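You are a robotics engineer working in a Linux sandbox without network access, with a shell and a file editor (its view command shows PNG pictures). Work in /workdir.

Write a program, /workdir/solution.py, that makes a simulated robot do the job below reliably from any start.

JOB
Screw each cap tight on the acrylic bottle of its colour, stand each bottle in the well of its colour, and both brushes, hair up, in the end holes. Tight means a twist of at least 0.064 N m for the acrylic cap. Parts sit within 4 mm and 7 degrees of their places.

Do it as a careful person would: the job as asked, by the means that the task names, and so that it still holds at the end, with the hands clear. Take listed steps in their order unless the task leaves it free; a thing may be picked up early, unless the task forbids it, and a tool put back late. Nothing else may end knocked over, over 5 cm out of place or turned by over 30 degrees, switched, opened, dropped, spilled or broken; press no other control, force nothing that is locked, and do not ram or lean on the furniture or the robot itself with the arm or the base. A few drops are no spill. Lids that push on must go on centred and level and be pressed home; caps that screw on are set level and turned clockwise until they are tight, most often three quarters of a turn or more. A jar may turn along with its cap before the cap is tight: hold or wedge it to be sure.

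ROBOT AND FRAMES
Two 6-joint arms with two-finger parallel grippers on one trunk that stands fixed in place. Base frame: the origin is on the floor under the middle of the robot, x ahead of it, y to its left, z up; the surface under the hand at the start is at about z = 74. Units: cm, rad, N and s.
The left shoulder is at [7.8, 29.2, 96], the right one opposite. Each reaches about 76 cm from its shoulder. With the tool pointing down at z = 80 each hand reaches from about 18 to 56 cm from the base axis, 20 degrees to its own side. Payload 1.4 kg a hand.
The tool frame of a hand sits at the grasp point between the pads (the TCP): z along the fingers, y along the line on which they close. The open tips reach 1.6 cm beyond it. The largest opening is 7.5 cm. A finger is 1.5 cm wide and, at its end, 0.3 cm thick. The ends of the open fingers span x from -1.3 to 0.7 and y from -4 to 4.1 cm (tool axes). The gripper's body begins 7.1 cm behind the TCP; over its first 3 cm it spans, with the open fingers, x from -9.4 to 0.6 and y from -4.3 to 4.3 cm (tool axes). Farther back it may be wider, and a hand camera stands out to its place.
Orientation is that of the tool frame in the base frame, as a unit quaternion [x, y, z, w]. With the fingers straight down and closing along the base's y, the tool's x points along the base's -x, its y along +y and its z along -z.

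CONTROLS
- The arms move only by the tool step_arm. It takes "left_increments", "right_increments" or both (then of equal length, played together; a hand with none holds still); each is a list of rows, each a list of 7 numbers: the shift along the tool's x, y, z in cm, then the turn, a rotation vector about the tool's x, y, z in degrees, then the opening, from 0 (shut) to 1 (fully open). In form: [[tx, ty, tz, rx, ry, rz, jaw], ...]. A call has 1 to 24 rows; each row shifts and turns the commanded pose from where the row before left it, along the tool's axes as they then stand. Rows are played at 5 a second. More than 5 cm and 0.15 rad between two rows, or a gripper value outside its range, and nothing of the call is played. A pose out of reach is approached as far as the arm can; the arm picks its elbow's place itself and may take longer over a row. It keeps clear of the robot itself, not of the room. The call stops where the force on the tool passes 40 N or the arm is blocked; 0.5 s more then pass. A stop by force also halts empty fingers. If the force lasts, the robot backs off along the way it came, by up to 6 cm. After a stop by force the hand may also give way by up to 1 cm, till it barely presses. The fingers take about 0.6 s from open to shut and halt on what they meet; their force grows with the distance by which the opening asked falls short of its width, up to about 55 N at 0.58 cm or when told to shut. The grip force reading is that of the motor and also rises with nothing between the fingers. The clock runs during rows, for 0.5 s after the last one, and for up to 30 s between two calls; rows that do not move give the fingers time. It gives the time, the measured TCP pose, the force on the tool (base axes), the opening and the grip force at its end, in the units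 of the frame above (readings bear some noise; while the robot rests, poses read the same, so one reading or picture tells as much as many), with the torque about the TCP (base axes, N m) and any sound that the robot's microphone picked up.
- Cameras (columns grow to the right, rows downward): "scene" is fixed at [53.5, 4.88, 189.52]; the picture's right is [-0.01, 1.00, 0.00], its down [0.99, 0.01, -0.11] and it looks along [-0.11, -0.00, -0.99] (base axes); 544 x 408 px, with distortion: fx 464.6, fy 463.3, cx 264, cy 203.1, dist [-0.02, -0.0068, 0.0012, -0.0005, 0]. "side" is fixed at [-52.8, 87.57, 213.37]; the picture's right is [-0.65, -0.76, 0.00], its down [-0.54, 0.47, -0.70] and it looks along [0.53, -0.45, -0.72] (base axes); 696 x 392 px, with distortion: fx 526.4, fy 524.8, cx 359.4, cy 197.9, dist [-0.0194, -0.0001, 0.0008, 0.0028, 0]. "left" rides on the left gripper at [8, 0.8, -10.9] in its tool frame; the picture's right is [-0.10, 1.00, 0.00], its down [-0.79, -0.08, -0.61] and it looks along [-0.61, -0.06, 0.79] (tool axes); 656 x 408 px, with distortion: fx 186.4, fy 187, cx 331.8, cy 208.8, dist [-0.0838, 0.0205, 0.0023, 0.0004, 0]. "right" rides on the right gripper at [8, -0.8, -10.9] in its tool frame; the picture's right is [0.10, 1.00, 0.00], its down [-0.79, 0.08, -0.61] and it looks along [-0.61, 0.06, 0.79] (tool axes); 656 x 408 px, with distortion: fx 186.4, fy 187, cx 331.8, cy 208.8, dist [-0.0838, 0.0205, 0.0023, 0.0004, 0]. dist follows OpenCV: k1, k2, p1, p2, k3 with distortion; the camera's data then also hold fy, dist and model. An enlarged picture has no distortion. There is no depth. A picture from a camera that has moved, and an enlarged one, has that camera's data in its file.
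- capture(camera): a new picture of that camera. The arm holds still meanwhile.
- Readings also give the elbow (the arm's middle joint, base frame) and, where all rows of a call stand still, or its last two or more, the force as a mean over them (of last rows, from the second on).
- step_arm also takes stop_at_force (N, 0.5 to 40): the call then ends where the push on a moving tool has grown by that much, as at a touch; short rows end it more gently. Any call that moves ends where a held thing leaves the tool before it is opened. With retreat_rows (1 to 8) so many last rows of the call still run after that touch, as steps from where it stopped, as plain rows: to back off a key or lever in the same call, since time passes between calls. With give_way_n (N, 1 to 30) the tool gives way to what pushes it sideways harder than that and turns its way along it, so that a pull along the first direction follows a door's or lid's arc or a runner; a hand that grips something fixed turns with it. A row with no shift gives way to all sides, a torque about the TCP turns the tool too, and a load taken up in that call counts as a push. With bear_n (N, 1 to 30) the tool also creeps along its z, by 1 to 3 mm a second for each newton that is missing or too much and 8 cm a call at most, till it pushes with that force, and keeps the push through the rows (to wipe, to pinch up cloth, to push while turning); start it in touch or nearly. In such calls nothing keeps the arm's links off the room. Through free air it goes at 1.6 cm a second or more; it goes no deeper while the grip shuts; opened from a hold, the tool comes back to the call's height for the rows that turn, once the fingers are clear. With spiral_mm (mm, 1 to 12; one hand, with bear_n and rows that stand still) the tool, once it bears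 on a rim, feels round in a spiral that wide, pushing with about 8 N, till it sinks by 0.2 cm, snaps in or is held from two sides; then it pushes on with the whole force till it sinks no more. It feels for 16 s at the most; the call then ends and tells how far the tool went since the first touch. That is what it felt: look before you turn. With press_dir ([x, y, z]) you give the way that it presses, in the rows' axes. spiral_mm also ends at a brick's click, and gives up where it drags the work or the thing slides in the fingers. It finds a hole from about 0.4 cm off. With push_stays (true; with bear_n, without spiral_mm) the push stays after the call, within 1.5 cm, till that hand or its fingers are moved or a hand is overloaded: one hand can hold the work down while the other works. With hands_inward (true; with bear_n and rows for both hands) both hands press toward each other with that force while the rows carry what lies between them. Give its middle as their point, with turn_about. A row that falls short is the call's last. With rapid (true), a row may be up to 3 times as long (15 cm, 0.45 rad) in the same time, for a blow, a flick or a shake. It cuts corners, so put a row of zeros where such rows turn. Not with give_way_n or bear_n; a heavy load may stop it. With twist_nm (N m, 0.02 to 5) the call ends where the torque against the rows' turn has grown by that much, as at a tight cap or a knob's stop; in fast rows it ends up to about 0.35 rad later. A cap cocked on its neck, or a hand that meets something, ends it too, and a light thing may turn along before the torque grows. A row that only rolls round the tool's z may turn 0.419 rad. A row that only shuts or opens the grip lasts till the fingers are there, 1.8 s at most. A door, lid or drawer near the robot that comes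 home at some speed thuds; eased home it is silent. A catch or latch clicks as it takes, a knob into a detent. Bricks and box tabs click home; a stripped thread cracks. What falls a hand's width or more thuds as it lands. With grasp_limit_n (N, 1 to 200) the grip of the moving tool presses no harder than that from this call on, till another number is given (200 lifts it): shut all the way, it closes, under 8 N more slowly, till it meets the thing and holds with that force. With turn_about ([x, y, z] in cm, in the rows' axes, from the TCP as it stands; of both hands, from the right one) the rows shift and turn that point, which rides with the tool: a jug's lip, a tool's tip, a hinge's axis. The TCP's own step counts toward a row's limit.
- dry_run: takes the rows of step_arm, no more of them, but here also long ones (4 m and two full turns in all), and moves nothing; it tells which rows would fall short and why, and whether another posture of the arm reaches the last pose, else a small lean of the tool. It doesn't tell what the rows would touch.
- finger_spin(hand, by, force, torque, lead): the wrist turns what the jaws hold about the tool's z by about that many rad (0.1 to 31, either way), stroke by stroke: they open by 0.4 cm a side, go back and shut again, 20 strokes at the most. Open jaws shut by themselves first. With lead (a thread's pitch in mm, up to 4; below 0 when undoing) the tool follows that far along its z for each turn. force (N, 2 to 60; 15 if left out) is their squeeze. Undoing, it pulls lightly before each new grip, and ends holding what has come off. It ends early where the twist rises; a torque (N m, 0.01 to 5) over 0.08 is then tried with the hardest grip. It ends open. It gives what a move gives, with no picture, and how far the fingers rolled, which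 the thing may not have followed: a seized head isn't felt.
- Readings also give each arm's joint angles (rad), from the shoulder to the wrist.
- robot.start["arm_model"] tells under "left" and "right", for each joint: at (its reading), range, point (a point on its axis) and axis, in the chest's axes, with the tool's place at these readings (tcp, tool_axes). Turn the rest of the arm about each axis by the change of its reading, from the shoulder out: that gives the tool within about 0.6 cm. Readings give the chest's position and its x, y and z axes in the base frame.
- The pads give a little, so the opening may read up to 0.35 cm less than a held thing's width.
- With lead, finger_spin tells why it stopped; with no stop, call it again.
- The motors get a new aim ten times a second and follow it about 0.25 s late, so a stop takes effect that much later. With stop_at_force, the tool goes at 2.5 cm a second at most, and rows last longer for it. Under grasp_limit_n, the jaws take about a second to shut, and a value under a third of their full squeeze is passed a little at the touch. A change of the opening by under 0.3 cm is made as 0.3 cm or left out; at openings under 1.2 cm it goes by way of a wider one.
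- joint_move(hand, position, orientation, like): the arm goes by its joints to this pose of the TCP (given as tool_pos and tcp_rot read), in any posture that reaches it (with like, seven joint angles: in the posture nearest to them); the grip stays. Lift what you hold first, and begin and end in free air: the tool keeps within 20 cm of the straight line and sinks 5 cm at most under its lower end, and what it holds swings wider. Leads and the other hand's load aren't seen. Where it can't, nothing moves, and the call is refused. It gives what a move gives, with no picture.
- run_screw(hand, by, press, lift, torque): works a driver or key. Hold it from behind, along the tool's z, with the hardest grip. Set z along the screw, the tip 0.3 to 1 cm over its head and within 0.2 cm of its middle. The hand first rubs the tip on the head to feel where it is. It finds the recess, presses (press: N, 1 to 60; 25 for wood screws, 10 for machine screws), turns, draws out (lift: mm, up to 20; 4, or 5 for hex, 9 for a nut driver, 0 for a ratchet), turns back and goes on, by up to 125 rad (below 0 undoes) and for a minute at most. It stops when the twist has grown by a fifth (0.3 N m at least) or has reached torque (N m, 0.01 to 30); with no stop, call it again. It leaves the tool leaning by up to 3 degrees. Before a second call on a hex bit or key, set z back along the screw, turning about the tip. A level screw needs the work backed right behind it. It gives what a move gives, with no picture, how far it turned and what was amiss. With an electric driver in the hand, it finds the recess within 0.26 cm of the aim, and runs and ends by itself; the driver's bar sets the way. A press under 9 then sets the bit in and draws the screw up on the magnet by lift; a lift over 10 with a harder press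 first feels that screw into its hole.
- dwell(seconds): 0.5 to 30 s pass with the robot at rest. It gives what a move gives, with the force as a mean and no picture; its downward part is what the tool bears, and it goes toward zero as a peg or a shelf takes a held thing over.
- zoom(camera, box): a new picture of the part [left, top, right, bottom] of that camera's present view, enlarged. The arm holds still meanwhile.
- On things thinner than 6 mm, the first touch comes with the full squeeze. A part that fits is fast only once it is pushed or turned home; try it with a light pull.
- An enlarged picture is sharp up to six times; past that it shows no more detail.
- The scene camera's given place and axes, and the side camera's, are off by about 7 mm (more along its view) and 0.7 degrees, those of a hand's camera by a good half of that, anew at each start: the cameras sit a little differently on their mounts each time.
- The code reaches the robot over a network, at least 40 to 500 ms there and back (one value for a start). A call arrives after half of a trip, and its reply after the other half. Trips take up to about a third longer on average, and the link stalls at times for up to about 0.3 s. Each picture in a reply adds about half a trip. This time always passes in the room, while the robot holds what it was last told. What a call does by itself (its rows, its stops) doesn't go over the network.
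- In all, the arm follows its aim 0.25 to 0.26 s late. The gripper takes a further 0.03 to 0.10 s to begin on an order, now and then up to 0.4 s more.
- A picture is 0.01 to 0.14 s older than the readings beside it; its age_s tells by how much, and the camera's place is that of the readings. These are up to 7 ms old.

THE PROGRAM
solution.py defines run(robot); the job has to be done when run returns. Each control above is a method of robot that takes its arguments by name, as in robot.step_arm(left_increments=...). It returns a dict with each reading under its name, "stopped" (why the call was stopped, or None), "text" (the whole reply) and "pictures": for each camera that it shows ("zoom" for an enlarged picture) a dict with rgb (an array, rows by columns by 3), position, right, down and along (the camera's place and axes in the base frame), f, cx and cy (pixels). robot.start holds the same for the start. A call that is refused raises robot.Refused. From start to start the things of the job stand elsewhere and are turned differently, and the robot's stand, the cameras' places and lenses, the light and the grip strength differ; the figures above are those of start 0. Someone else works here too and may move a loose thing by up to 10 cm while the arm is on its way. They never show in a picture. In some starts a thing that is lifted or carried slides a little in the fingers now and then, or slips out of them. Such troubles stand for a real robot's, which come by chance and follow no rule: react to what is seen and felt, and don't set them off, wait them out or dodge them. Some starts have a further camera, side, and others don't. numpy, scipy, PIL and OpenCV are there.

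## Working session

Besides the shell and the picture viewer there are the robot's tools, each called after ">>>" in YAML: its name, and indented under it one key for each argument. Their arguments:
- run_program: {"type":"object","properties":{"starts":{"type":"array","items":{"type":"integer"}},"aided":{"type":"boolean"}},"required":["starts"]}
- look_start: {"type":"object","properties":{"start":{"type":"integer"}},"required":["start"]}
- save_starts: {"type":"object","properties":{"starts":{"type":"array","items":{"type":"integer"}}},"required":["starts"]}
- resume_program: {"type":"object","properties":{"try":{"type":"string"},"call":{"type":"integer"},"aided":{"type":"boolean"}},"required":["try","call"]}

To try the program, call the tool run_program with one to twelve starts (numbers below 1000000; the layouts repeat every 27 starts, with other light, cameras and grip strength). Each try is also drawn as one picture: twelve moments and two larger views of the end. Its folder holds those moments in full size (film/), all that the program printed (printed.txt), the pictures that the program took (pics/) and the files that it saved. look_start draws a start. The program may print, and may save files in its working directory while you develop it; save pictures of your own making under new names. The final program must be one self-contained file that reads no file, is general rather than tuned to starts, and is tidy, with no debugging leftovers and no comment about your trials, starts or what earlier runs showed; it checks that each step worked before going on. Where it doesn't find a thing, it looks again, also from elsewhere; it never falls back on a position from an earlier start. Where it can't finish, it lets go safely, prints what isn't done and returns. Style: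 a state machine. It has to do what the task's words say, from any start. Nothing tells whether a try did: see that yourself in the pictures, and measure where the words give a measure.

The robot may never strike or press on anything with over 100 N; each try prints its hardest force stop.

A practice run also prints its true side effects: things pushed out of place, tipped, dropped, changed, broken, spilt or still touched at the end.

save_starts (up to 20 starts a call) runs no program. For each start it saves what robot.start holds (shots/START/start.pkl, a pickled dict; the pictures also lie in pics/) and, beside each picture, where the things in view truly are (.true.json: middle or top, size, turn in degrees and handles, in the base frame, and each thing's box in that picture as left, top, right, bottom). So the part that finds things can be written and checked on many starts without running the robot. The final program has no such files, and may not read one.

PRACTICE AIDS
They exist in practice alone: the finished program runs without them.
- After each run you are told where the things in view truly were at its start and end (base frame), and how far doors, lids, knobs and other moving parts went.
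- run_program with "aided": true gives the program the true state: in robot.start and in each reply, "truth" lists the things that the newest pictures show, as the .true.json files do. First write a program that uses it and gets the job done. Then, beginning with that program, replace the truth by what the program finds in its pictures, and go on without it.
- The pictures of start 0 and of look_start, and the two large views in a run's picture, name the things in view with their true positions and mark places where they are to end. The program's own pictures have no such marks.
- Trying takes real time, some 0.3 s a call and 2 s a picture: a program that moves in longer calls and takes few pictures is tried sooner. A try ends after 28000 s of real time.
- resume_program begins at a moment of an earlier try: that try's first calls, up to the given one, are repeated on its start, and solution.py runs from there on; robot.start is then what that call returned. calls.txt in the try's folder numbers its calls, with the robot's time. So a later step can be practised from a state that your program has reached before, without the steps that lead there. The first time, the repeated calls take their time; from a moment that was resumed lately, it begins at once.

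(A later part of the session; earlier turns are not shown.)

```bash
cd /workdir; cat parts/00_head* parts/10_geometry* parts/20_pictures* parts/30_stand*
```

```text
"""Paint stand job."""
from dataclasses import dataclass, replace
from enum import Enum
from functools import cached_property
from itertools import chain

import cv2
import numpy as np
from scipy.optimize import least_squares
from scipy.spatial.transform import Rotation

TABLE_Z, BOARD_Z = 74.0, 74.6


class Trouble(Exception):
    """A step did not go as planned."""

# ---------------------------------------------------------------- geometry

UP = np.array([0.0, 0.0, 1.0])
TOOL_DOWN = np.diag([-1.0, 1.0, -1.0])


def unit(v):
    v = np.asarray(v, float)
    return v / np.maximum(np.linalg.norm(v, axis=-1, keepdims=True), 1e-9)


def dot(a, b):
    return (a * b).sum(-1)


def norm(v):
    return np.linalg.norm(v, axis=-1)


def apply(rotation, v):
    return (rotation @ np.asarray(v, float)[..., None])[..., 0]


def inverse(rotation):
    return np.swapaxes(rotation, -1, -2)


def about(axis, angle):
    """Rotations by the given angles about axis 0, 1 or 2."""
    c, s = np.cos(angle), np.sin(angle)
    i, j = (axis + 1) % 3, (axis + 2) % 3
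    out = np.zeros(np.shape(angle) + (3, 3))
    out[..., axis, axis] = 1
    out[..., i, i] = out[..., j, j] = c
    out[..., i, j], out[..., j, i] = -s, s
    return out


def from_vector(v):
    return Rotation.from_rotvec(v).as_matrix()


def to_vector(rotation):
    return Rotation.from_matrix(rotation).as_rotvec()


def angle_between(a, b):
    return np.arctan2(norm(np.cross(a, b)), dot(a, b))


def turn_onto(a, b):
    """The shortest rotation that takes direction a to direction b."""
    return from_vector(unit(np.cross(a, b)) * angle_between(a, b)[..., None])


def across(axis):
    """Two unit vectors at right angles to an axis and to each other."""
    first = unit(np.cross(axis, np.where(np.abs(axis[..., 2:]) > 0.9, [1.0, 0, 0], UP)))
    return first, np.cross(axis, first)


def tool_axes(heading, lean):
    """Tool axes with level jaws, leaning from straight down toward a heading."""
    return about(2, heading) @ about(1, -np.asarray(lean, float)) @ TOOL_DOWN


def grid(*ranges):
    """All combinations of the given values, one array for each range."""
    return [a.ravel() for a in np.meshgrid(*ranges, indexing="ij")]


def cube(centre, half):
    return centre + np.stack(grid(*[[-half, half]] * 3), 1)


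def degrees(first, last, step):
    return np.radians(np.arange(first, last + step / 2, step))


@dataclass(eq=False)
class Solid:
    """A box, or a cylinder about its third axis, with half its sizes."""
    centre: np.ndarray
    axes: np.ndarray
    half: np.ndarray
    round: bool = False

    def distance(self, points):
        """No more than the distance of the points from the solid; negative inside it."""
        x, y, z = np.moveaxis(np.abs((points - self.centre) @ self.axes), -1, 0)
        if self.round:
            return np.maximum(np.sqrt(x * x + y * y) - self.half[0], z - self.half[2])
        return np.maximum(np.maximum(x - self.half[0], y - self.half[1]), z - self.half[2])


# -------------------------------------------------------------- kinematics

JOINT_LOW = np.array([-2.583, -1.536, 0.40, -1.536, 0.25, -2.059])
JOINT_HIGH = np.array([3.019, 2.059, 3.054, 1.536, 2.89, 2.059])
SHOULDER_OUT, UPPER_ARM, WRIST_LINK = 2.0, 26.4, 7.4
FOREARM = np.array([24.5, 0.0, 6.0])
WRIST_TO_TCP = np.array([4.4, 0.0, 16.63])


def arm_root(side):
    return np.array([6.0, 30.0 * side, 96.0])


def forward(side, q):
    """The ideal arm: TCP, tool axes, and the places of shoulder, elbow and both wrist joints."""
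    q = np.moveaxis(np.asarray(q, float), -1, 0)
    plane = about(2, -side * q[0])
    shoulder = arm_root(side) + apply(plane, [SHOULDER_OUT, 0, 0])
    elbow = shoulder + apply(plane @ about(1, q[1]), [0, 0, UPPER_ARM])
    pitch = elbow + apply(plane @ about(1, q[1] + q[2] - np.pi / 2), FOREARM)
    link = plane @ about(1, q[1] + q[2] + q[3] - np.pi)
    wrist = pitch + apply(link, [0, 0, -WRIST_LINK])
    axes = link @ about(0, side * (q[4] - np.pi / 2)) @ about(2, side * q[5]) @ TOOL_DOWN
    return wrist + apply(axes, WRIST_TO_TCP), axes, (shoulder, elbow, pitch, wrist)


def backward(side, tcp, axes):
    """Joint angles of the ideal arm for a tool pose; NaN where it is too far away."""
    wrist = tcp - apply(axes, WRIST_TO_TCP) - arm_root(side)
    heading = np.arctan2(wrist[..., 1], wrist[..., 0])
    m = about(2, -heading) @ axes @ TOOL_DOWN
    swing = np.arcsin(np.clip(-m[..., 1, 2], -1, 1))
    pitch = np.arctan2(m[..., 0, 2], m[..., 2, 2])
    roll = np.arctan2(m[..., 1, 0], m[..., 1, 1])
    out = np.hypot(wrist[..., 0], wrist[..., 1]) - SHOULDER_OUT + WRIST_LINK * np.sin(pitch)
    high = wrist[..., 2] + WRIST_LINK * np.cos(pitch)
    forearm = norm(FOREARM)
    cosine = (out ** 2 + high ** 2 - UPPER_ARM ** 2 - forearm ** 2) / (2 * UPPER_ARM * forearm)
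    bend = np.arccos(np.where(np.abs(cosine) <= 1, cosine, np.nan))
    shoulder = np.arctan2(out, high) - np.arctan2(forearm * np.sin(bend), UPPER_ARM + forearm * cosine)
    elbow = bend + np.arctan2(FOREARM[2], FOREARM[0])
    return np.stack([-side * heading, shoulder, elbow, pitch + np.pi - shoulder - elbow,
                     side * swing + np.pi / 2, side * roll], -1)


def joint_room(q):
    """How far the nearest joint is from its end; negative where a pose can't be reached."""
    return np.nan_to_num(np.minimum(q - JOINT_LOW, JOINT_HIGH - q).min(-1), nan=-1.0)

# ---------------------------------------------------------------- pictures

BROWN = np.array([0.2, -0.3])


class View:
    """A picture together with the best known pose of its camera."""

    def __init__(self, picture, place=None, axes=None):
        self.rgb = picture["rgb"]
        self.size = np.array(self.rgb.shape[1::-1])
        self.focal = np.array([picture["f"], picture.get("fy", picture["f"])])
        self.centre = np.array([picture["cx"], picture["cy"]])
        self.dist = picture.get("dist")
        self.stated_place = np.array(picture["position"], float)
        self.stated_axes = Rotation.from_matrix(
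            np.stack([picture["right"], picture["down"], picture["along"]], 1)).as_matrix()
        self.place = self.stated_place if place is None else place
        self.axes = self.stated_axes if axes is None else axes
        self.hidden = None              # a mask of what the hand's own fingers cover
        self.covariance = None          # of the camera's turn and shift, once landmarks have fixed them

    def project(self, points):
        local = (points - self.place) @ self.axes
        xy = local[..., :2] / np.maximum(local[..., 2:], 0.1)
        if self.dist is not None:
            k1, k2, p1, p2 = self.dist[:4]
            x, y = xy[..., 0], xy[..., 1]
            rr = np.minimum(x * x + y * y, 9.0)
            radial = 1 + k1 * rr + k2 * rr * rr
            xy = np.stack([x * radial + 2 * p1 * x * y + p2 * (rr + 2 * x * x),
                           y * radial + 2 * p2 * x * y + p1 * (rr + 2 * y * y)], -1)
        return self.centre + self.focal * xy

    def on_level(self, pixels, z):
        """Where the rays through pixels of an undistorted picture meet the level z."""
        xy = (np.asarray(pixels, float) - self.centre) / self.focal
        rays = np.concatenate([xy, np.ones_like(xy[..., :1])], -1) @ self.axes.T
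        return self.place + rays * (z - self.place[2]) / np.minimum(rays[..., 2:], -1e-3)

    def shows(self, pixels, border=2):
        inside = np.all((pixels >= border) & (pixels <= self.size - 1 - border), -1)
        return inside if self.hidden is None else inside & (sample(self.hidden, pixels) < 0.5)

    def scale_at(self, point):
        """Pixels to the centimetre at a point."""
        return self.focal[0] / max((point - self.place) @ self.axes[:, 2], 1.0)

    def smooth(self, blur):
        return cv2.GaussianBlur(np.sqrt(self.rgb.astype(np.float32) + 4), (0, 0), blur)

    @cached_property
    def softened(self):
        return self.smooth(1.1)

    @cached_property
    def edge_field(self):
        """The doubled angle of the edges' normals, as vectors that are short where there is no edge."""
        image = self.smooth(2.0)
        gx, gy = cv2.Sobel(image, -1, 1, 0) / 8, cv2.Sobel(image, -1, 0, 1) / 8
        xx, xy, yy = dot(gx, gx), dot(gx, gy), dot(gy, gy)
        return cv2.GaussianBlur(np.stack([xx - yy, 2 * xy], 2) / (xx + yy + 0.004)[..., None], (0, 0), 1.5)

    @cached_property
    def tint(self):
        """Colour, regardless of brightness, as a vector from the brown of board and table."""
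        red, green, blue = np.moveaxis(np.log(cv2.GaussianBlur(self.rgb.astype(np.float32), (0, 0), 1) + 8), 2, 0)
        chroma = np.stack([red - green, blue - (red + green) / 2], 2)
        brown = np.vstack([BROWN, chroma[norm(chroma - BROWN) < 0.3]])
        return chroma - np.median(brown, axis=0).astype(np.float32)


def sample(image, pixels):
    """Interpolated values of an image at an array of pixel positions."""
    flat = np.clip(np.asarray(pixels, np.float32).reshape(-1, 2), -1e4, 1e4)
    padded = np.concatenate([flat, np.zeros((-len(flat) % 256, 2), np.float32)]).reshape(-1, 256, 2)
    values = cv2.remap(image, padded, None, cv2.INTER_LINEAR, borderMode=cv2.BORDER_REPLICATE)
    return values.reshape((-1,) + image.shape[2:])[:len(flat)].reshape(np.shape(pixels)[:-1] + image.shape[2:])


def project_edges(view, points, tangents):
    """Pixels of edge points and the normals of the edges there."""
    pixels = view.project(points)
    along = unit(view.project(points + 0.01 * tangents) - pixels)
    return pixels, np.stack([-along[..., 1], along[..., 0]], -1)


def nearest_edges(image, pixels, normals, reach):
    """For each pixel, the offset along its normal to a clear nearby edge, and whether there is one."""
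    steps = np.arange(-reach - 1.5, reach + 1.51, 0.5)
    profile = sample(image, pixels[:, None] + steps[:, None] * normals[:, None])
    slope = norm(profile[:, 2:] - profile[:, :-2])
    before, middle, after, steps = slope[:, :-2], slope[:, 1:-1], slope[:, 2:], steps[2:-2]
    peaks = (middle >= before) & (middle >= after)
    merit = np.minimum(middle, 0.6) * peaks * np.exp(-0.5 * (steps / (0.6 * reach)) ** 2)
    best = np.arange(len(pixels)), merit.argmax(1)
    curve = np.minimum(before[best] - 2 * middle[best] + after[best], -1e-6)
    return steps[best[1]] + 0.25 * (before[best] - after[best]) / curve, merit[best] > 0.07


def outline_merit(views, outline, trials):
    """For each set of parameters, how well an outline runs along the edges in the views, from -1 to 1."""
    total, count = 0, 10
    for view in views:
        points, tangents, usable = outline(trials, view)
        pixels, n = project_edges(view, points, tangents)
        f, usable = sample(view.edge_field, pixels), usable & view.shows(pixels)
        agreement = f[..., 0] * (n[..., 0] ** 2 - n[..., 1] ** 2) + 2 * f[..., 1] * n[..., 0] * n[..., 1]
        total, count = total + (agreement * usable).sum(-1), count + usable.sum(-1)
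    return total / np.maximum(count, 0.8 * np.median(count))


def search_outline(views, outline, guess, spread, rng, count=3000):
    """Coarse random search for the parameters at which an outline lies along edges in the views."""
    trials = guess + spread * rng.normal(size=(count, len(guess)))
    trials[0], keep = guess, max(count // 250, 4)
    for shrink in (0.25, 0.16, 0.1, 0.07, 0.045, 0.0):
        merits = np.concatenate([outline_merit(views, outline, part)
                                 for part in np.array_split(trials, len(trials) // 400 + 1)])
        best = trials[np.argsort(-merits)[:keep]]
        trials = np.vstack([best, np.repeat(best, 30, 0) + shrink * spread * rng.normal(size=(30 * keep, len(guess)))])
    return best[0]


@dataclass
class Fit:
    values: np.ndarray
    covariance: np.ndarray
    shown: np.ndarray       # for each view, how many points of the outline it shows
    matched: np.ndarray     # and how many of them lie on edges

    def count(self):
        return self.matched.sum()

    def share(self):
        return self.matched.sum() / max(self.shown.sum(), 1)


def fit_outline(views, outline, guess, spread, reaches=(8, 5, 3, 3), prior=None, slack=None):
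    """Refine the parameters of an outline on the edges in views, each of which may be off by a slack in pixels."""
    size, shifts = len(guess), np.zeros(2 * len(views))
    values, prior = np.append(guess, shifts), np.append(guess if prior is None else prior, shifts)
    spread = np.append(spread, shifts + 1e-3 if slack is None else np.repeat(slack, 2))
    nudges = np.vstack([np.zeros(len(values)), 1e-3 * np.eye(len(values))])

    def drawn(values, number):
        pixels = views[number].project(outline(values[:size] + nudges[:size + 1, :size], views[number])[0])
        moved = (values + nudges)[:, None, size + 2 * number:size + 2 * number + 2]
        return np.concatenate([pixels, np.repeat(pixels[:1], len(shifts), 0)]) + moved

    for reach in reaches:
        targets, shown = [], []
        for number, view in enumerate(views):
            points, tangents, usable = outline(values[:size], view)
            pixels, normals = drawn(values, number)[0], project_edges(view, points, tangents)[1]
            usable = usable & view.shows(pixels, 4)
            offsets, found = nearest_edges(view.softened, pixels, normals, reach)
            targets.append((pixels + offsets[:, None] * normals, normals, usable & found))
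            shown.append(usable.sum())
        for _ in range(4):
            misses = [dot(drawn(values, number) - edges, normals)[:, used]
                      for number, (edges, normals, used) in enumerate(targets)]
            errors, *nudged = np.concatenate(misses, 1)
            slopes = (nudged - errors).T / 1e-3
            weighted = slopes / (1 + (errors / (0.25 * reach)) ** 2)[:, None]
            information = weighted.T @ slopes + np.diag(1 / spread ** 2)
            values = values - np.linalg.solve(information, weighted.T @ errors + (values - prior) / spread ** 2)
    return Fit(values[:size], np.linalg.inv(information)[:size, :size], np.array(shown),
               np.array([(np.abs(miss[0]) < 1.3).sum() for miss in misses]))


def straight_edge(start, end, count):
    start, end = np.array(start, float), np.array(end, float)
    parts = 0.07 + 0.86 * (np.arange(count)[:, None] + 0.5) / count
    return start + parts * (end - start), np.tile(unit(end - start), (count, 1))


def level_circle(centre, radius, count):
    a = np.arange(count) * 2 * np.pi / count
    out = np.stack([np.cos(a), np.sin(a), 0 * a], 1)
    return np.array(centre) + radius * out, np.cross(UP, out)

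# ------------------------------------------------------------------- stand

# The stand's own frame: x across it and away from the colour marks, y along it, z up from its foot.
STAND_HALF = np.array([3.2, 16.8])
DECK_HEIGHT, POST_HEIGHT, POST_INSIDE = 3.2, 6.6, 13.8
WELL_RADIUS, HOLE_RADIUS, ROW_X, HOLE_Y = 1.8, 0.54, 0.4, 15.3
WELL_FLOOR, HOLE_FLOOR = 0.6, 0.6
WELL_YS = 5.4 * np.arange(-2, 3)
MARK_XS, MARK_ZS, MARK_HALF = (-2.86, -1.78), (1.32, 2.72), 1.495


def stand_edges():
    """Points on the stand's edges, with their tangents and the normals of their faces."""
    edges = []

    def frame(corners, counts, normal):
        for i in range(4):
            edges.append(straight_edge(corners[i], corners[(i + 1) % 4], counts[i % 2]) + (normal,))

    side, end = STAND_HALF
    for y in WELL_YS:
        low, high = y - MARK_HALF, y + MARK_HALF
        edges.append(level_circle([ROW_X, y, DECK_HEIGHT], WELL_RADIUS, 24) + (UP,))
        frame([[x, b, DECK_HEIGHT] for x, b in zip(np.repeat(MARK_XS, 2), (low, high, high, low))], (4, 3), UP)
        frame([[-side, b, z] for z, b in zip(np.repeat(MARK_ZS, 2), (low, high, high, low))], (4, 3), [-1, 0, 0])
    for s in (-1, 1):
        edges.append(level_circle([ROW_X, s * HOLE_Y, POST_HEIGHT], HOLE_RADIUS, 16) + (UP,))
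        frame([[x, s * y, POST_HEIGHT] for x, y in ((-side, POST_INSIDE), (side, POST_INSIDE), (side, end),
                                                    (-side, end))], (10, 6), UP)
        edges.append(straight_edge([s * side, -13, DECK_HEIGHT], [s * side, 13, DECK_HEIGHT], 24) + (UP,))
    return (np.vstack([e[0] for e in edges]), np.vstack([e[1] for e in edges]),
            np.vstack([np.tile(e[2], (len(e[0]), 1)) for e in edges]))


class Stand:
    POINTS, TANGENTS, NORMALS = stand_edges()

    def __init__(self, x, y, yaw, z=BOARD_Z):
        self.origin, self.yaw, self.axes = np.array([x, y, z]), yaw, about(2, yaw)

    def at(self, local):
        return self.origin + np.asarray(local, float) @ self.axes.T

    def local(self, points):
        return (points - self.origin) @ self.axes

    def corners(self, margin):
        x, y = STAND_HALF + margin
        return self.at(np.stack(grid([-x, x], [-y, y], [0, POST_HEIGHT]), 1))

    def solids(self):
        side, end = STAND_HALF
        posts = [([0, way * (POST_INSIDE + end) / 2, POST_HEIGHT / 2], [side, (end - POST_INSIDE) / 2, POST_HEIGHT / 2])
                 for way in (-1, 1)]
        return [Solid(self.at(centre), self.axes, np.array(half))
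                for centre, half in posts + [([0, 0, DECK_HEIGHT / 2], [side, end, DECK_HEIGHT / 2])]]

    def edges(self, eye):
        """Points on the edges that face an eye, and their tangents."""
        facing = dot(unit(self.local(eye) - self.POINTS), self.NORMALS) > 0.2
        return self.at(self.POINTS[facing]), self.TANGENTS[facing] @ self.axes.T

    def wells(self):
        return self.at(np.stack(grid(ROW_X, WELL_YS, WELL_FLOOR), 1))

    def holes(self):
        return self.at(np.stack(grid(ROW_X, [-HOLE_Y, HOLE_Y], HOLE_FLOOR), 1))

    def hues(self, views):
        """The colours of the marks at the wells, as directions of tint."""
        marks = self.at(np.stack(grid(np.mean(MARK_XS), WELL_YS, DECK_HEIGHT), 1))
        tints = [np.where(view.shows(view.project(marks))[:, None], sample(view.tint, view.project(marks)), np.nan)
                 for view in views]
        return unit(np.nanmedian(tints, axis=0))

    def slips(self):
        """Shifts by one well, which leave the stand looking much the same."""
        return WELL_YS[1:4, None] * self.axes[:, 1]


def stand_candidates(view):
    """Likely poses of the stand, from a map of the view at the height of its deck."""
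    cell = 0.4
    xs, ys = np.arange(0, 100, cell), np.arange(-75, 75, cell)
    ground = np.stack(np.meshgrid(xs, ys, [BOARD_Z + DECK_HEIGHT], indexing="ij"), -1)[:, :, 0]
    chart = sample(view.smooth(max(0.3, 0.35 * cell * view.scale_at(ground[125, 187]))), view.project(ground))
    chart = np.log(chart[..., 0])
    span = np.arange(-50, 51) * cell
    u, v = np.meshgrid(span, span, indexing="ij")
    found = []
    for yaw in degrees(-88, 90, 2):
        x, y = u * np.cos(yaw) + v * np.sin(yaw), v * np.cos(yaw) - u * np.sin(yaw)
        wood = (np.abs(x) < STAND_HALF[0]) & (np.abs(y) < STAND_HALF[1])
        wells = np.hypot(x[..., None], y[..., None] - WELL_YS).min(-1) < WELL_RADIUS
        around = (np.abs(x) < STAND_HALF[0] + 2) & (np.abs(y) < STAND_HALF[1] + 2) & ~wood
        web = wood & ~wells & (np.abs(x) < 1.5)
        responses = [cv2.filter2D(chart, -1, (bright / bright.sum() - dark / dark.sum()).astype(np.float32))
                     for bright, dark in ((wood & ~wells, around & (x > 0)), (wood & ~wells, around & (x < 0)),
                                          (2 * web, wells))]
        merit = np.minimum(np.minimum(*responses[:2]), 2 * responses[2]) + responses[2]
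        i, j = np.unravel_index(merit.argmax(), merit.shape)
        found.append((merit[i, j], xs[i], ys[j], yaw))
    chosen = []
    for _, x, y, yaw in sorted(found, reverse=True):
        if all(np.hypot(x - a, y - b) > 2.5 or abs(yaw - c) > 0.15 for a, b, c in chosen):
            chosen.append((x, y, yaw))
    return [Stand(*pose) for pose in chosen[:4]]
```

```bash
cd /workdir; cat parts/40_arm* parts/50_things*
```

```text
# -------------------------------------------------------------------- arms

FULL_GAP = 7.5
JOINT_FRICTION = np.array([0.002, 0.004, 0.002, 0.009, 0.008, 0.010])    # rad by which a joint trails its aim
JOINT_SLACK = np.array([0.001, 0.0015, 0.002, 0.003, 0.003, 0.005])      # rad that count as arrived
JOINT_STIFFNESS = np.array([320, 320, 320, 25, 25, 25]) * 100.0          # N cm / rad

# A finger in tool axes, level by level: z, its edge toward -x, its thickness.
FINGER = np.array([(1.6, -0.6, 0.3), (0.9, -1.2, 0.47), (0.1, -1.9, 0.66), (-0.9, -2.8, 0.9), (-2.2, -4.0, 1.5),
                   (-3.8, -5.5, 2.3), (-5.1, -9.6, 2.8)])
FINGER_FRONT = 0.65
FINGER_BALLS = np.array([(x, way * thick / 2, z - 0.3 * thick, thick / 2) for z, back, thick in FINGER
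                         for x in np.linspace(back + thick / 2, FINGER_FRONT - thick / 2,
                                              int((FINGER_FRONT - back) / (0.5 + thick / 2)) + 2)
                         for way in (-1, 1)])
HAND_BALLS = np.array([(x, y, -7.3, 1.8) for x in (-8.3, -5.7, -3.1, -0.5) for y in (-3.3, -1.1, 1.1, 3.3)]
                      + [(-4.4, 0, -10.5, 3.6), (-8.3, 0, -9.6, 2.2), (-4.4, 0, -13.5, 3.6), (-4.4, 0, -16.6, 4.6),
                         (0.5, 0, -12.3, 1.6), (3, 0, -12.3, 1.6), (5.5, 0, -12.3, 1.6), (8.7, 0, -11.8, 2.9)])


class Camera:
    """One of the robot's cameras. `pose_of` corrects the stated pose of its pictures."""

    def __init__(self, robot, name):
        self.robot, self.name = robot, name
        self.full = View(robot.start["pictures"][name])
        self.turn, self.shift = np.eye(3), np.zeros(3)

    def pose_of(self, view):
        return view.stated_place + self.shift, self.turn @ view.stated_axes

    def adopt(self, view):
        self.turn, self.shift = view.axes @ view.stated_axes.T, view.place - view.stated_place

    def look(self, points):
        """An enlarged picture that takes in the points."""
        self.full.place, self.full.axes = self.pose_of(self.full)
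        size = self.full.size
        pixels = np.clip(self.full.project(points), 0, size)
        half = np.maximum(np.ptp(pixels, axis=0) / size, 1 / 6).max() * size / 2
        middle = np.clip((pixels.min(0) + pixels.max(0)) / 2, half, size - half)
        box = [int(round(v)) for v in np.concatenate([middle - half, middle + half])]
        view = View(self.robot.zoom(camera=self.name, box=box)["pictures"]["zoom"])
        view.place, view.axes = self.pose_of(view)
        return view


class HandCamera(Camera):
    def __init__(self, robot, arm):
        super().__init__(robot, arm.name)
        self.arm = arm
        tcp, axes, _ = forward(arm.side, arm.q)
        self.mount_place, self.mount_axes = (self.full.place - tcp) @ axes, axes.T @ self.full.axes

    def joints_of(self, view):
        axes = view.stated_axes @ self.mount_axes.T
        return backward(self.arm.side, view.stated_place - axes @ self.mount_place, axes)

    def pose_at(self, q):
        tcp, axes = self.arm.pose(q)
        errors = self.arm.errors
        return (tcp + apply(axes, self.mount_place + errors[14:17]),
                axes @ from_vector(errors[11:14]) @ self.mount_axes)

    def pose_of(self, view):
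        return self.pose_at(self.arm.q if view is self.full else self.joints_of(view))

    def look(self, points):
        """As for any camera, but with the arm at rest and the hand's own fingers masked."""
        self.arm.rest()
        view = super().look(points)
        tcp, axes = self.arm.pose()
        mask = np.zeros(view.rgb.shape[:2], np.uint8)
        finger = np.array([(x, self.arm.gap / 2 + y, z + 0.05) for z, back, thick in FINGER
                           for x in (back - 0.1, FINGER_FRONT + 0.1) for y in (-0.05, thick + 0.15)])
        palm = np.stack(grid([-9.6, 0.8], [-6, 6], [-5.6, -8]), 1)
        for part in (finger, finger * [1, -1, 1], palm):
            pixels = np.clip(view.project(tcp + part @ axes.T), -2e4, 2e4).astype(np.int32)
            cv2.fillConvexPoly(mask, cv2.convexHull(pixels), 1)
        view.hidden = mask.astype(np.float32)
        return view


class Arm:
    """One arm, with a model of how its true pose differs from its readings."""

    # joint zeros, shift and tilt of the arm's foot, turn and shift of the hand camera, play of the wrist's joints
    USUAL_ERRORS = np.append(np.zeros(17), [0.004, 0.003])
    ERROR_SPREAD = np.repeat([0.02, 0.04, 1.5, 0.012, 0.004, 0.35, 0.0015], [3, 3, 3, 2, 3, 3, 2])
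    VIEW_NOISE = np.diag(np.repeat([0.0018, 0.045], 3) ** 2)

    def __init__(self, robot, name):
        self.robot, self.name, self.side = robot, name, 1 if name == "left" else -1
        self.errors = self.USUAL_ERRORS
        self.read(robot.start)
        self.aim, self.opening = self.q, self.gap
        self.load = None                # what the hand holds, in tool axes
        self.moving, self.parked = False, False
        self.camera = HandCamera(robot, self)

    def read(self, reply):
        axes = Rotation.from_quat(reply[self.name + "_tcp_rot"]).as_matrix()
        self.q = backward(self.side, np.array(reply[self.name + "_tool_pos"]), axes)
        if np.isnan(self.q).any():
            self.q = np.delete(reply[self.name + "_joint angles"], 2)
        self.gap, self.force = reply[self.name + "_finger_gap"], np.array(reply[self.name + "_ft_force"])
        return reply

    def foot(self):
        return arm_root(self.side), from_vector(np.append(self.errors[9:11], 0)), self.errors[6:9]

    def offsets(self, q):
        """True joint angles less their readings. The hand's weight takes up the play of the wrist."""
        pitch, swing, roll = q[..., 1] + q[..., 2] + q[..., 3] - np.pi, q[..., 4] - np.pi / 2, q[..., 5]
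        below = WRIST_LINK + 5 * np.cos(swing) - 1.5 * np.sin(swing) * np.sin(roll)
        levers = np.stack([-below * np.sin(pitch) - 1.5 * np.cos(roll) * np.cos(pitch),
                           -np.cos(pitch) * (5 * np.sin(swing) + 1.5 * np.sin(roll) * np.cos(swing))], -1)
        return self.errors[:6] + self.errors[17:] * np.tanh(levers) @ np.eye(6)[3:5]

    def pose(self, q=None):
        """The true TCP and tool axes at joint readings."""
        q = self.q if q is None else q
        tcp, axes, _ = forward(self.side, q + self.offsets(q))
        root, tilt, shift = self.foot()
        return (tcp - root) @ tilt.T + root + shift, tilt @ axes

    def joints(self, tcp, axes):
        """The joint readings at which the tool truly has a pose."""
        root, tilt, shift = self.foot()
        q = backward(self.side, (tcp - shift - root) @ tilt + root, tilt.T @ axes)
        return q - self.offsets(q - self.errors[:6])

    def balls(self, q, gap, load=None):
        """Centres and radii of balls that cover the hand, its load and the forearm."""
        fingers = FINGER_BALLS + np.sign(FINGER_BALLS) * [0, gap / 2, 0, 0]
        parts = np.vstack([fingers, HAND_BALLS] + ([] if load is None else [np.column_stack(load.balls())]))
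        tcp, axes = self.pose(q)
        _, elbow, pitch, _ = (joint[..., None, :] for joint in forward(self.side, q)[2])
        forearm = pitch + np.linspace(0, 1, 6)[:, None] * (elbow - pitch)
        return (np.concatenate([tcp[..., None, :] + parts[:, :3] @ inverse(axes), forearm], -2),
                np.append(parts[:, 3], np.full(6, 5.0)))

    def load_solids(self):
        return [] if self.load is None else self.load.carried(*self.pose()).solids()

    def calibrate(self, views):
        """Fit the error model to views whose true camera poses are known; gives the misfit, 1 being usual."""
        q = np.array([self.camera.joints_of(v) for v in views])
        places, axes = np.array([v.place for v in views]), np.array([v.axes for v in views])
        weights = np.linalg.inv(np.linalg.cholesky([v.covariance + self.VIEW_NOISE for v in views]))

        def misfit(errors):
            self.errors = errors
            place, turned = self.camera.pose_at(q)
            misses = np.column_stack([to_vector(turned @ inverse(axes)), place - places])
            return np.append(apply(weights, misses), (errors - self.USUAL_ERRORS) / self.ERROR_SPREAD)

        result = least_squares(misfit, self.errors, x_scale=self.ERROR_SPREAD, loss="soft_l1", f_scale=2.5)
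        self.errors = result.x
        return np.sqrt(np.mean(result.fun[:6 * len(views)] ** 2))

    def anchor(self):
        """Set the commanded pose, which steps are counted from, to where the arm is."""
        self.aim = np.clip(self.q, JOINT_LOW + 0.01, JOINT_HIGH - 0.01)
        tcp, axes, _ = forward(self.side, self.aim)
        self.read(self.robot.joint_move(
            hand=self.name, position=tcp.tolist(), orientation=Rotation.from_matrix(axes).as_quat().tolist(),
            like=np.insert(self.aim, 2, 0).tolist()))

    def rest(self):
        if self.moving:
            self.read(self.robot.dwell(seconds=0.5))
        self.moving = False

    def send(self, aims, **options):
        """Play one row for each of at most 24 joint aims. Gives the reason if the call ended early."""
        tcp, axes, _ = forward(self.side, np.vstack([self.aim, aims]))
        back = inverse(axes[:-1])
        rows = np.column_stack([apply(back, np.diff(tcp, axis=0)), np.degrees(to_vector(back @ axes[1:])),
                                np.full(len(aims), self.opening / FULL_GAP)])
        reply = self.read(self.robot.step_arm(**{self.name + "_increments": rows.tolist()}, **options))
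        self.moving, self.parked = np.abs(rows[-2:, :6]).max() > 0, False
        stopped = reply["stopped"] or next((key for key in reply if "out of reach" in key), None)
        self.aim = self.q if stopped else aims[-1]
        return stopped

    def aims_along(self, path, stride, turn, push):
        """Aims for a path of joint angles, set ahead by the joints' friction and by their give under a push."""
        path = np.vstack([self.q, path])
        tcp, axes, _ = forward(self.side, path)
        cost = np.maximum(norm(np.diff(tcp, axis=0)) / stride,
                          norm(to_vector(inverse(axes[:-1]) @ axes[1:])) / turn)
        progress = np.concatenate([[0], np.cumsum(cost + 1e-6)])
        stations = np.linspace(0, progress[-1], int(progress[-1]) + 2)
        points = np.stack([np.interp(stations, progress, column) for column in path.T], 1)
        lead, aims = np.clip(self.aim - self.q, -JOINT_FRICTION, JOINT_FRICTION), []
        for before, point in zip(points, points[1:]):
            keen = np.minimum(np.abs(point - before) / (0.5 * JOINT_SLACK), 1)
            lead = lead + keen * (JOINT_FRICTION * np.sign(point - before) - lead)
            aims.append(point + lead + self.give(point, push))
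        return np.array(aims)

    def give(self, q, push):
        """How far the joints yield when the TCP pushes straight down with a force."""
        heights = forward(self.side, q + np.vstack([np.zeros(6), 1e-5 * np.eye(6)]))[0][:, 2]
        return -push * (heights[1:] - heights[0]) / 1e-5 / JOINT_STIFFNESS

    def follow(self, path, stride=3.0, push=0.0):
        aims = self.aims_along(path, stride, min(0.11, 0.06 * stride), push)
        aims = np.vstack([aims, np.tile(aims[-1], (2, 1))])
        for part in np.array_split(aims, (len(aims) - 1) // 24 + 1):
            stopped = self.send(part)
            if stopped:
                raise Trouble(f"the {self.name} arm was stopped: {stopped}")

    def glide(self, tcp, axes, stride=1.0, push=0.0):
        """Move straight to a pose; gives its joint angles."""
        first, turned = self.pose()
        parts = np.linspace(0, 1, 9)[1:, None]
        path = self.joints(first + parts * (tcp - first), from_vector(parts * to_vector(axes @ turned.T)) @ turned)
        if joint_room(path).min() < 0:
            raise Trouble(f"the {self.name} arm can't reach that far")
        self.follow(path, stride, push)
        return path[-1]

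    def settle(self, q, tolerance, point, tries=8):
        """Nudge the aim until a point of the tool rests where the joint angles q put it."""
        for attempt in range(tries):
            if self.miss(q, point) < tolerance * (1 + attempt / tries):
                break
            error = np.clip(q - self.q, -0.03, 0.03)
            way = np.sign(error)
            slack = np.maximum(0.7 * JOINT_FRICTION - (self.aim - self.q) * way, 0) * way
            self.send(np.tile(self.aim + np.where(np.abs(error) > JOINT_SLACK, 0.7 * error + slack, 0), (3, 1)))

    def miss(self, q, point):
        tcp, axes = self.pose(np.array([self.q, q]))
        shift = np.diff(tcp + apply(axes, point), axis=0)[0]
        return norm(shift * [1, 1, 0.5]) + max(0, 5 * norm(to_vector(axes[0] @ axes[1].T)) - 0.07)

    def grip(self, opening, force=None):
        self.opening = float(np.clip(opening, 0, FULL_GAP))
        self.send(np.tile(self.aim, (2, 1)), **({} if force is None else {"grasp_limit_n": force}))
# ------------------------------------------------------------------ things


class Shape:
    """A solid of revolution. Places on it are given as (height above its foot, radius)."""

    def __init__(self, name, profile, lines, bodies, painted, grips):
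        self.name, self.profile, self.bodies, self.painted = name, np.array(profile), bodies, np.array(painted)
        self.length, self.radius = self.profile.max(0)
        self.grips = np.array(grips)            # height on the shape, depth along the tool's z, width, cost
        steps = np.diff(self.profile, axis=0)
        normals = unit(np.stack([-steps[:, 1], steps[:, 0]], 1))
        sides = [(*(corner + part * step), step[1] / step[0], way)
                 for corner, step in zip(self.profile, steps) if step[0] > 0.25 and corner[1] + step[1] > 0
                 for count in [int(step[0] / (0.2 + 0.04 * self.length)) + 1]
                 for part in (np.arange(count) + 0.5) / count for way in (-1, 1)]
        rims = [(*corner, *before, *after, corner[0] in lines, angle)
                for corner, before, after in zip(self.profile[1:], normals, normals[1:])
                if corner[0] in lines or dot(before, after) < 0.97
                for angle in np.linspace(0, 2 * np.pi, int(8 + 9 * corner[1]), endpoint=False)]
        self.sides, self.rims = np.array(sides).T, np.array(rims).T

    def outline(self, middle, axis, eye):
        """Points on the silhouette and on lines of the surface, their tangents, and which ones face the eye."""
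        middle, axis = middle[..., None, :], axis[..., None, :]
        foot = middle - axis * self.length / 2
        above = dot(eye - foot, axis)
        aside = eye - foot - above[..., None] * axis
        height, radius, slope, way = self.sides
        cosine = (radius + slope * (above - height)) / np.maximum(norm(aside), 1e-3)
        sine = way * np.sqrt(np.maximum(1 - cosine ** 2, 0))
        out = cosine.clip(-1, 1)[..., None] * unit(aside) + sine[..., None] * np.cross(axis, unit(aside))
        sides = foot + height[:, None] * axis + radius[:, None] * out, axis + slope[:, None] * out, np.abs(cosine) < 0.9

        height, radius, up_1, out_1, up_2, out_2, line, angle = self.rims
        first, second = across(axis)
        cosine, sine = np.cos(angle)[:, None], np.sin(angle)[:, None]
        out = cosine * first + sine * second
        up, outward = above - height, dot(aside, out) - radius
        faces_1, faces_2 = up_1 * up + out_1 * outward, up_2 * up + out_2 * outward
        seen = (faces_1 * faces_2 < 0) | ((line > 0) & (np.minimum(faces_1, faces_2) > 0.25 * np.hypot(up, outward)))
        rims = foot + height[:, None] * axis + radius[:, None] * out, cosine * second - sine * first, seen
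        return tuple(np.concatenate(pair, -1 if pair[0].dtype == bool else -2) for pair in zip(sides, rims))

    def paint_points(self, middle, axis, eye):
        """Points on the coloured parts, and which of them face the eye."""
        middle, axis = middle[..., None, :], axis[..., None, :]
        height, radius, angle = (a[:, None] for a in (*np.repeat(self.painted, 3, 0).T,
                                                      np.tile([-1.0, 0, 1], len(self.painted))))
        toward = unit(eye - middle - dot(eye - middle, axis)[..., None] * axis)
        out = np.cos(angle) * toward + np.sin(angle) * np.cross(axis, toward)
        return (middle + (height - self.length / 2) * axis + radius * out,
                (height[:, 0] < self.length - 0.05) | (dot(unit(eye - middle), axis) > 0.15))


BODY_PROFILE = [(0, 0), (0, 1.5), (0.3, 1.75), (6.4, 1.75), (6.9, 1.62), (7.35, 1.3), (7.65, 0.97)]
CAP_PROFILE = [(0, 0), (0, 1.41), (1.4, 1.41), (1.95, 1.35), (2.1, 1.22), (2.11, 1.17), (2.12, 0)]
CAP_SET, CAP_TIGHT = 8.33, 7.73      # height of a cap's rim on its bottle, at both ends of the thread
CAP_GRIP, BODY_GRIP = (1.35, 0.9, 2.8, 0), (5.6, 0.7, 3.5, 0)


def bottle_with_cap(rim):
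    return Shape("bottle", BODY_PROFILE + [(rim - 0.02, 0.97)] + [(rim + s, r) for s, r in CAP_PROFILE[1:]],
                 lines=[rim + 2.11], bodies=[(0, 7.4, 1.75), (7.4, rim + 2.15, 1.41)],
                 painted=[(6.7, 1.67), (7.1, 1.48), (rim + 2.12, 0.6)], grips=[(rim + 1.2, 0.9, 2.8, 0), BODY_GRIP])


CAP = Shape("cap", CAP_PROFILE, lines=[2.11], bodies=[(0, 2.12, 1.41)], painted=[(2.12, 0.6), (2.12, -0.6)],
            grips=[CAP_GRIP, (1.5, 1.1, 2.8, 0.4)])
BOTTLE = Shape("bottle", BODY_PROFILE + [(8.8, 0.95), (8.81, 0.8), (8.82, 0)], lines=[8.81],
               bodies=[(0, 7.4, 1.75), (7.4, 8.8, 1.0)], painted=[(6.7, 1.67), (7.1, 1.48)],
               grips=[BODY_GRIP, (4.2, 0.7, 3.5, 0)])
LOOSE, CAPPED = bottle_with_cap(CAP_SET), bottle_with_cap(CAP_TIGHT)
BRUSH = Shape("brush", [(0, 0), (0.03, 0.15), (0.2, 0.3), (2.5, 0.4), (5, 0.47), (11, 0.53), (13.48, 0.47),
                        (13.5, 0.46), (15, 0.42), (19.5, 0)], lines=[13.48],
              bodies=[(0, 15.5, 0.5), (15.5, 19.5, 0.85)],
              painted=[(height, 0.15) for height in (0.6, 2, 3.5, 5, 8, 10.5, 12, 13)],
              grips=[(10.0, 0.8, 1.05, 0), (11.0, 0.8, 1.05, 0.1), (8.0, 0.8, 1.05, 0.1), (10.0, 1.3, 1.05, 0.5)])


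@dataclass(eq=False)
class Thing:
    """A cap, bottle or brush. Its axis points from its foot to its top; `middle` is None while it is not found."""
    shape: Shape
    paint: int = None                   # the well that its colour belongs to
    middle: np.ndarray = None
    axis: np.ndarray = None
    capping: bool = False               # a bottle's cap has been set on it, but is not yet known to be tight
    failures: int = 0

    def __str__(self):
        return "a brush" if self.shape is BRUSH else f"the {self.shape.name} of well {self.paint + 1}"

    def update(self, seen):
        self.shape, self.middle, self.axis = seen.shape, seen.middle, seen.axis

    def looks(self):
        """The shapes that it may have by now."""
        return [BOTTLE, LOOSE, CAPPED] if self.capping else [self.shape]

    def shaped(self, shape):
        return replace(self, shape=shape).put(self.at(0), self.axis)

    def at(self, height):
        return self.middle + (np.asarray(height, float)[..., None] - self.shape.length / 2) * self.axis

    def put(self, foot, axis=UP):
        """The thing as it would be with its foot at a place."""
        return replace(self, middle=foot + axis * self.shape.length / 2, axis=axis)

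    def carried(self, tcp, axes):
        """A thing given in tool axes, in the base frame."""
        return replace(self, middle=tcp + axes @ self.middle, axis=axes @ self.axis)

    def seen_from(self, tcp, axes):
        return replace(self, middle=(self.middle - tcp) @ axes, axis=self.axis @ axes)

    def tilt(self):
        return angle_between(self.axis, UP)

    def is_askew(self):
        """Whether it is a cap that leans on an edge, and would drop onto its rim on a level place."""
        return self.shape is CAP and 0.1 < self.tilt() < 0.6

    def is_overturned(self):
        return self.shape is CAP and self.tilt() > 1.2

    def as_gripped(self):
        return replace(self, axis=UP) if self.is_askew() else self

    def solids(self):
        axes = np.column_stack([*across(self.axis), self.axis])
        return [Solid(self.at((low + high) / 2), axes, np.array([radius, radius, (high - low) / 2]), True)
                for low, high, radius in self.shape.bodies]

    def balls(self):
        radius = max(self.shape.radius, 0.8)
        heights = np.linspace(0.5 * radius, self.shape.length - 0.5 * radius, int(self.shape.length / radius) + 1)
        return self.at(heights), np.full(len(heights), 1.1 * radius)

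    def corners(self, margin):
        reach = self.shape.radius + margin
        return np.vstack([cube(end, reach) for end in self.at([self.shape.radius, min(self.shape.length - 1, 14)])])
```

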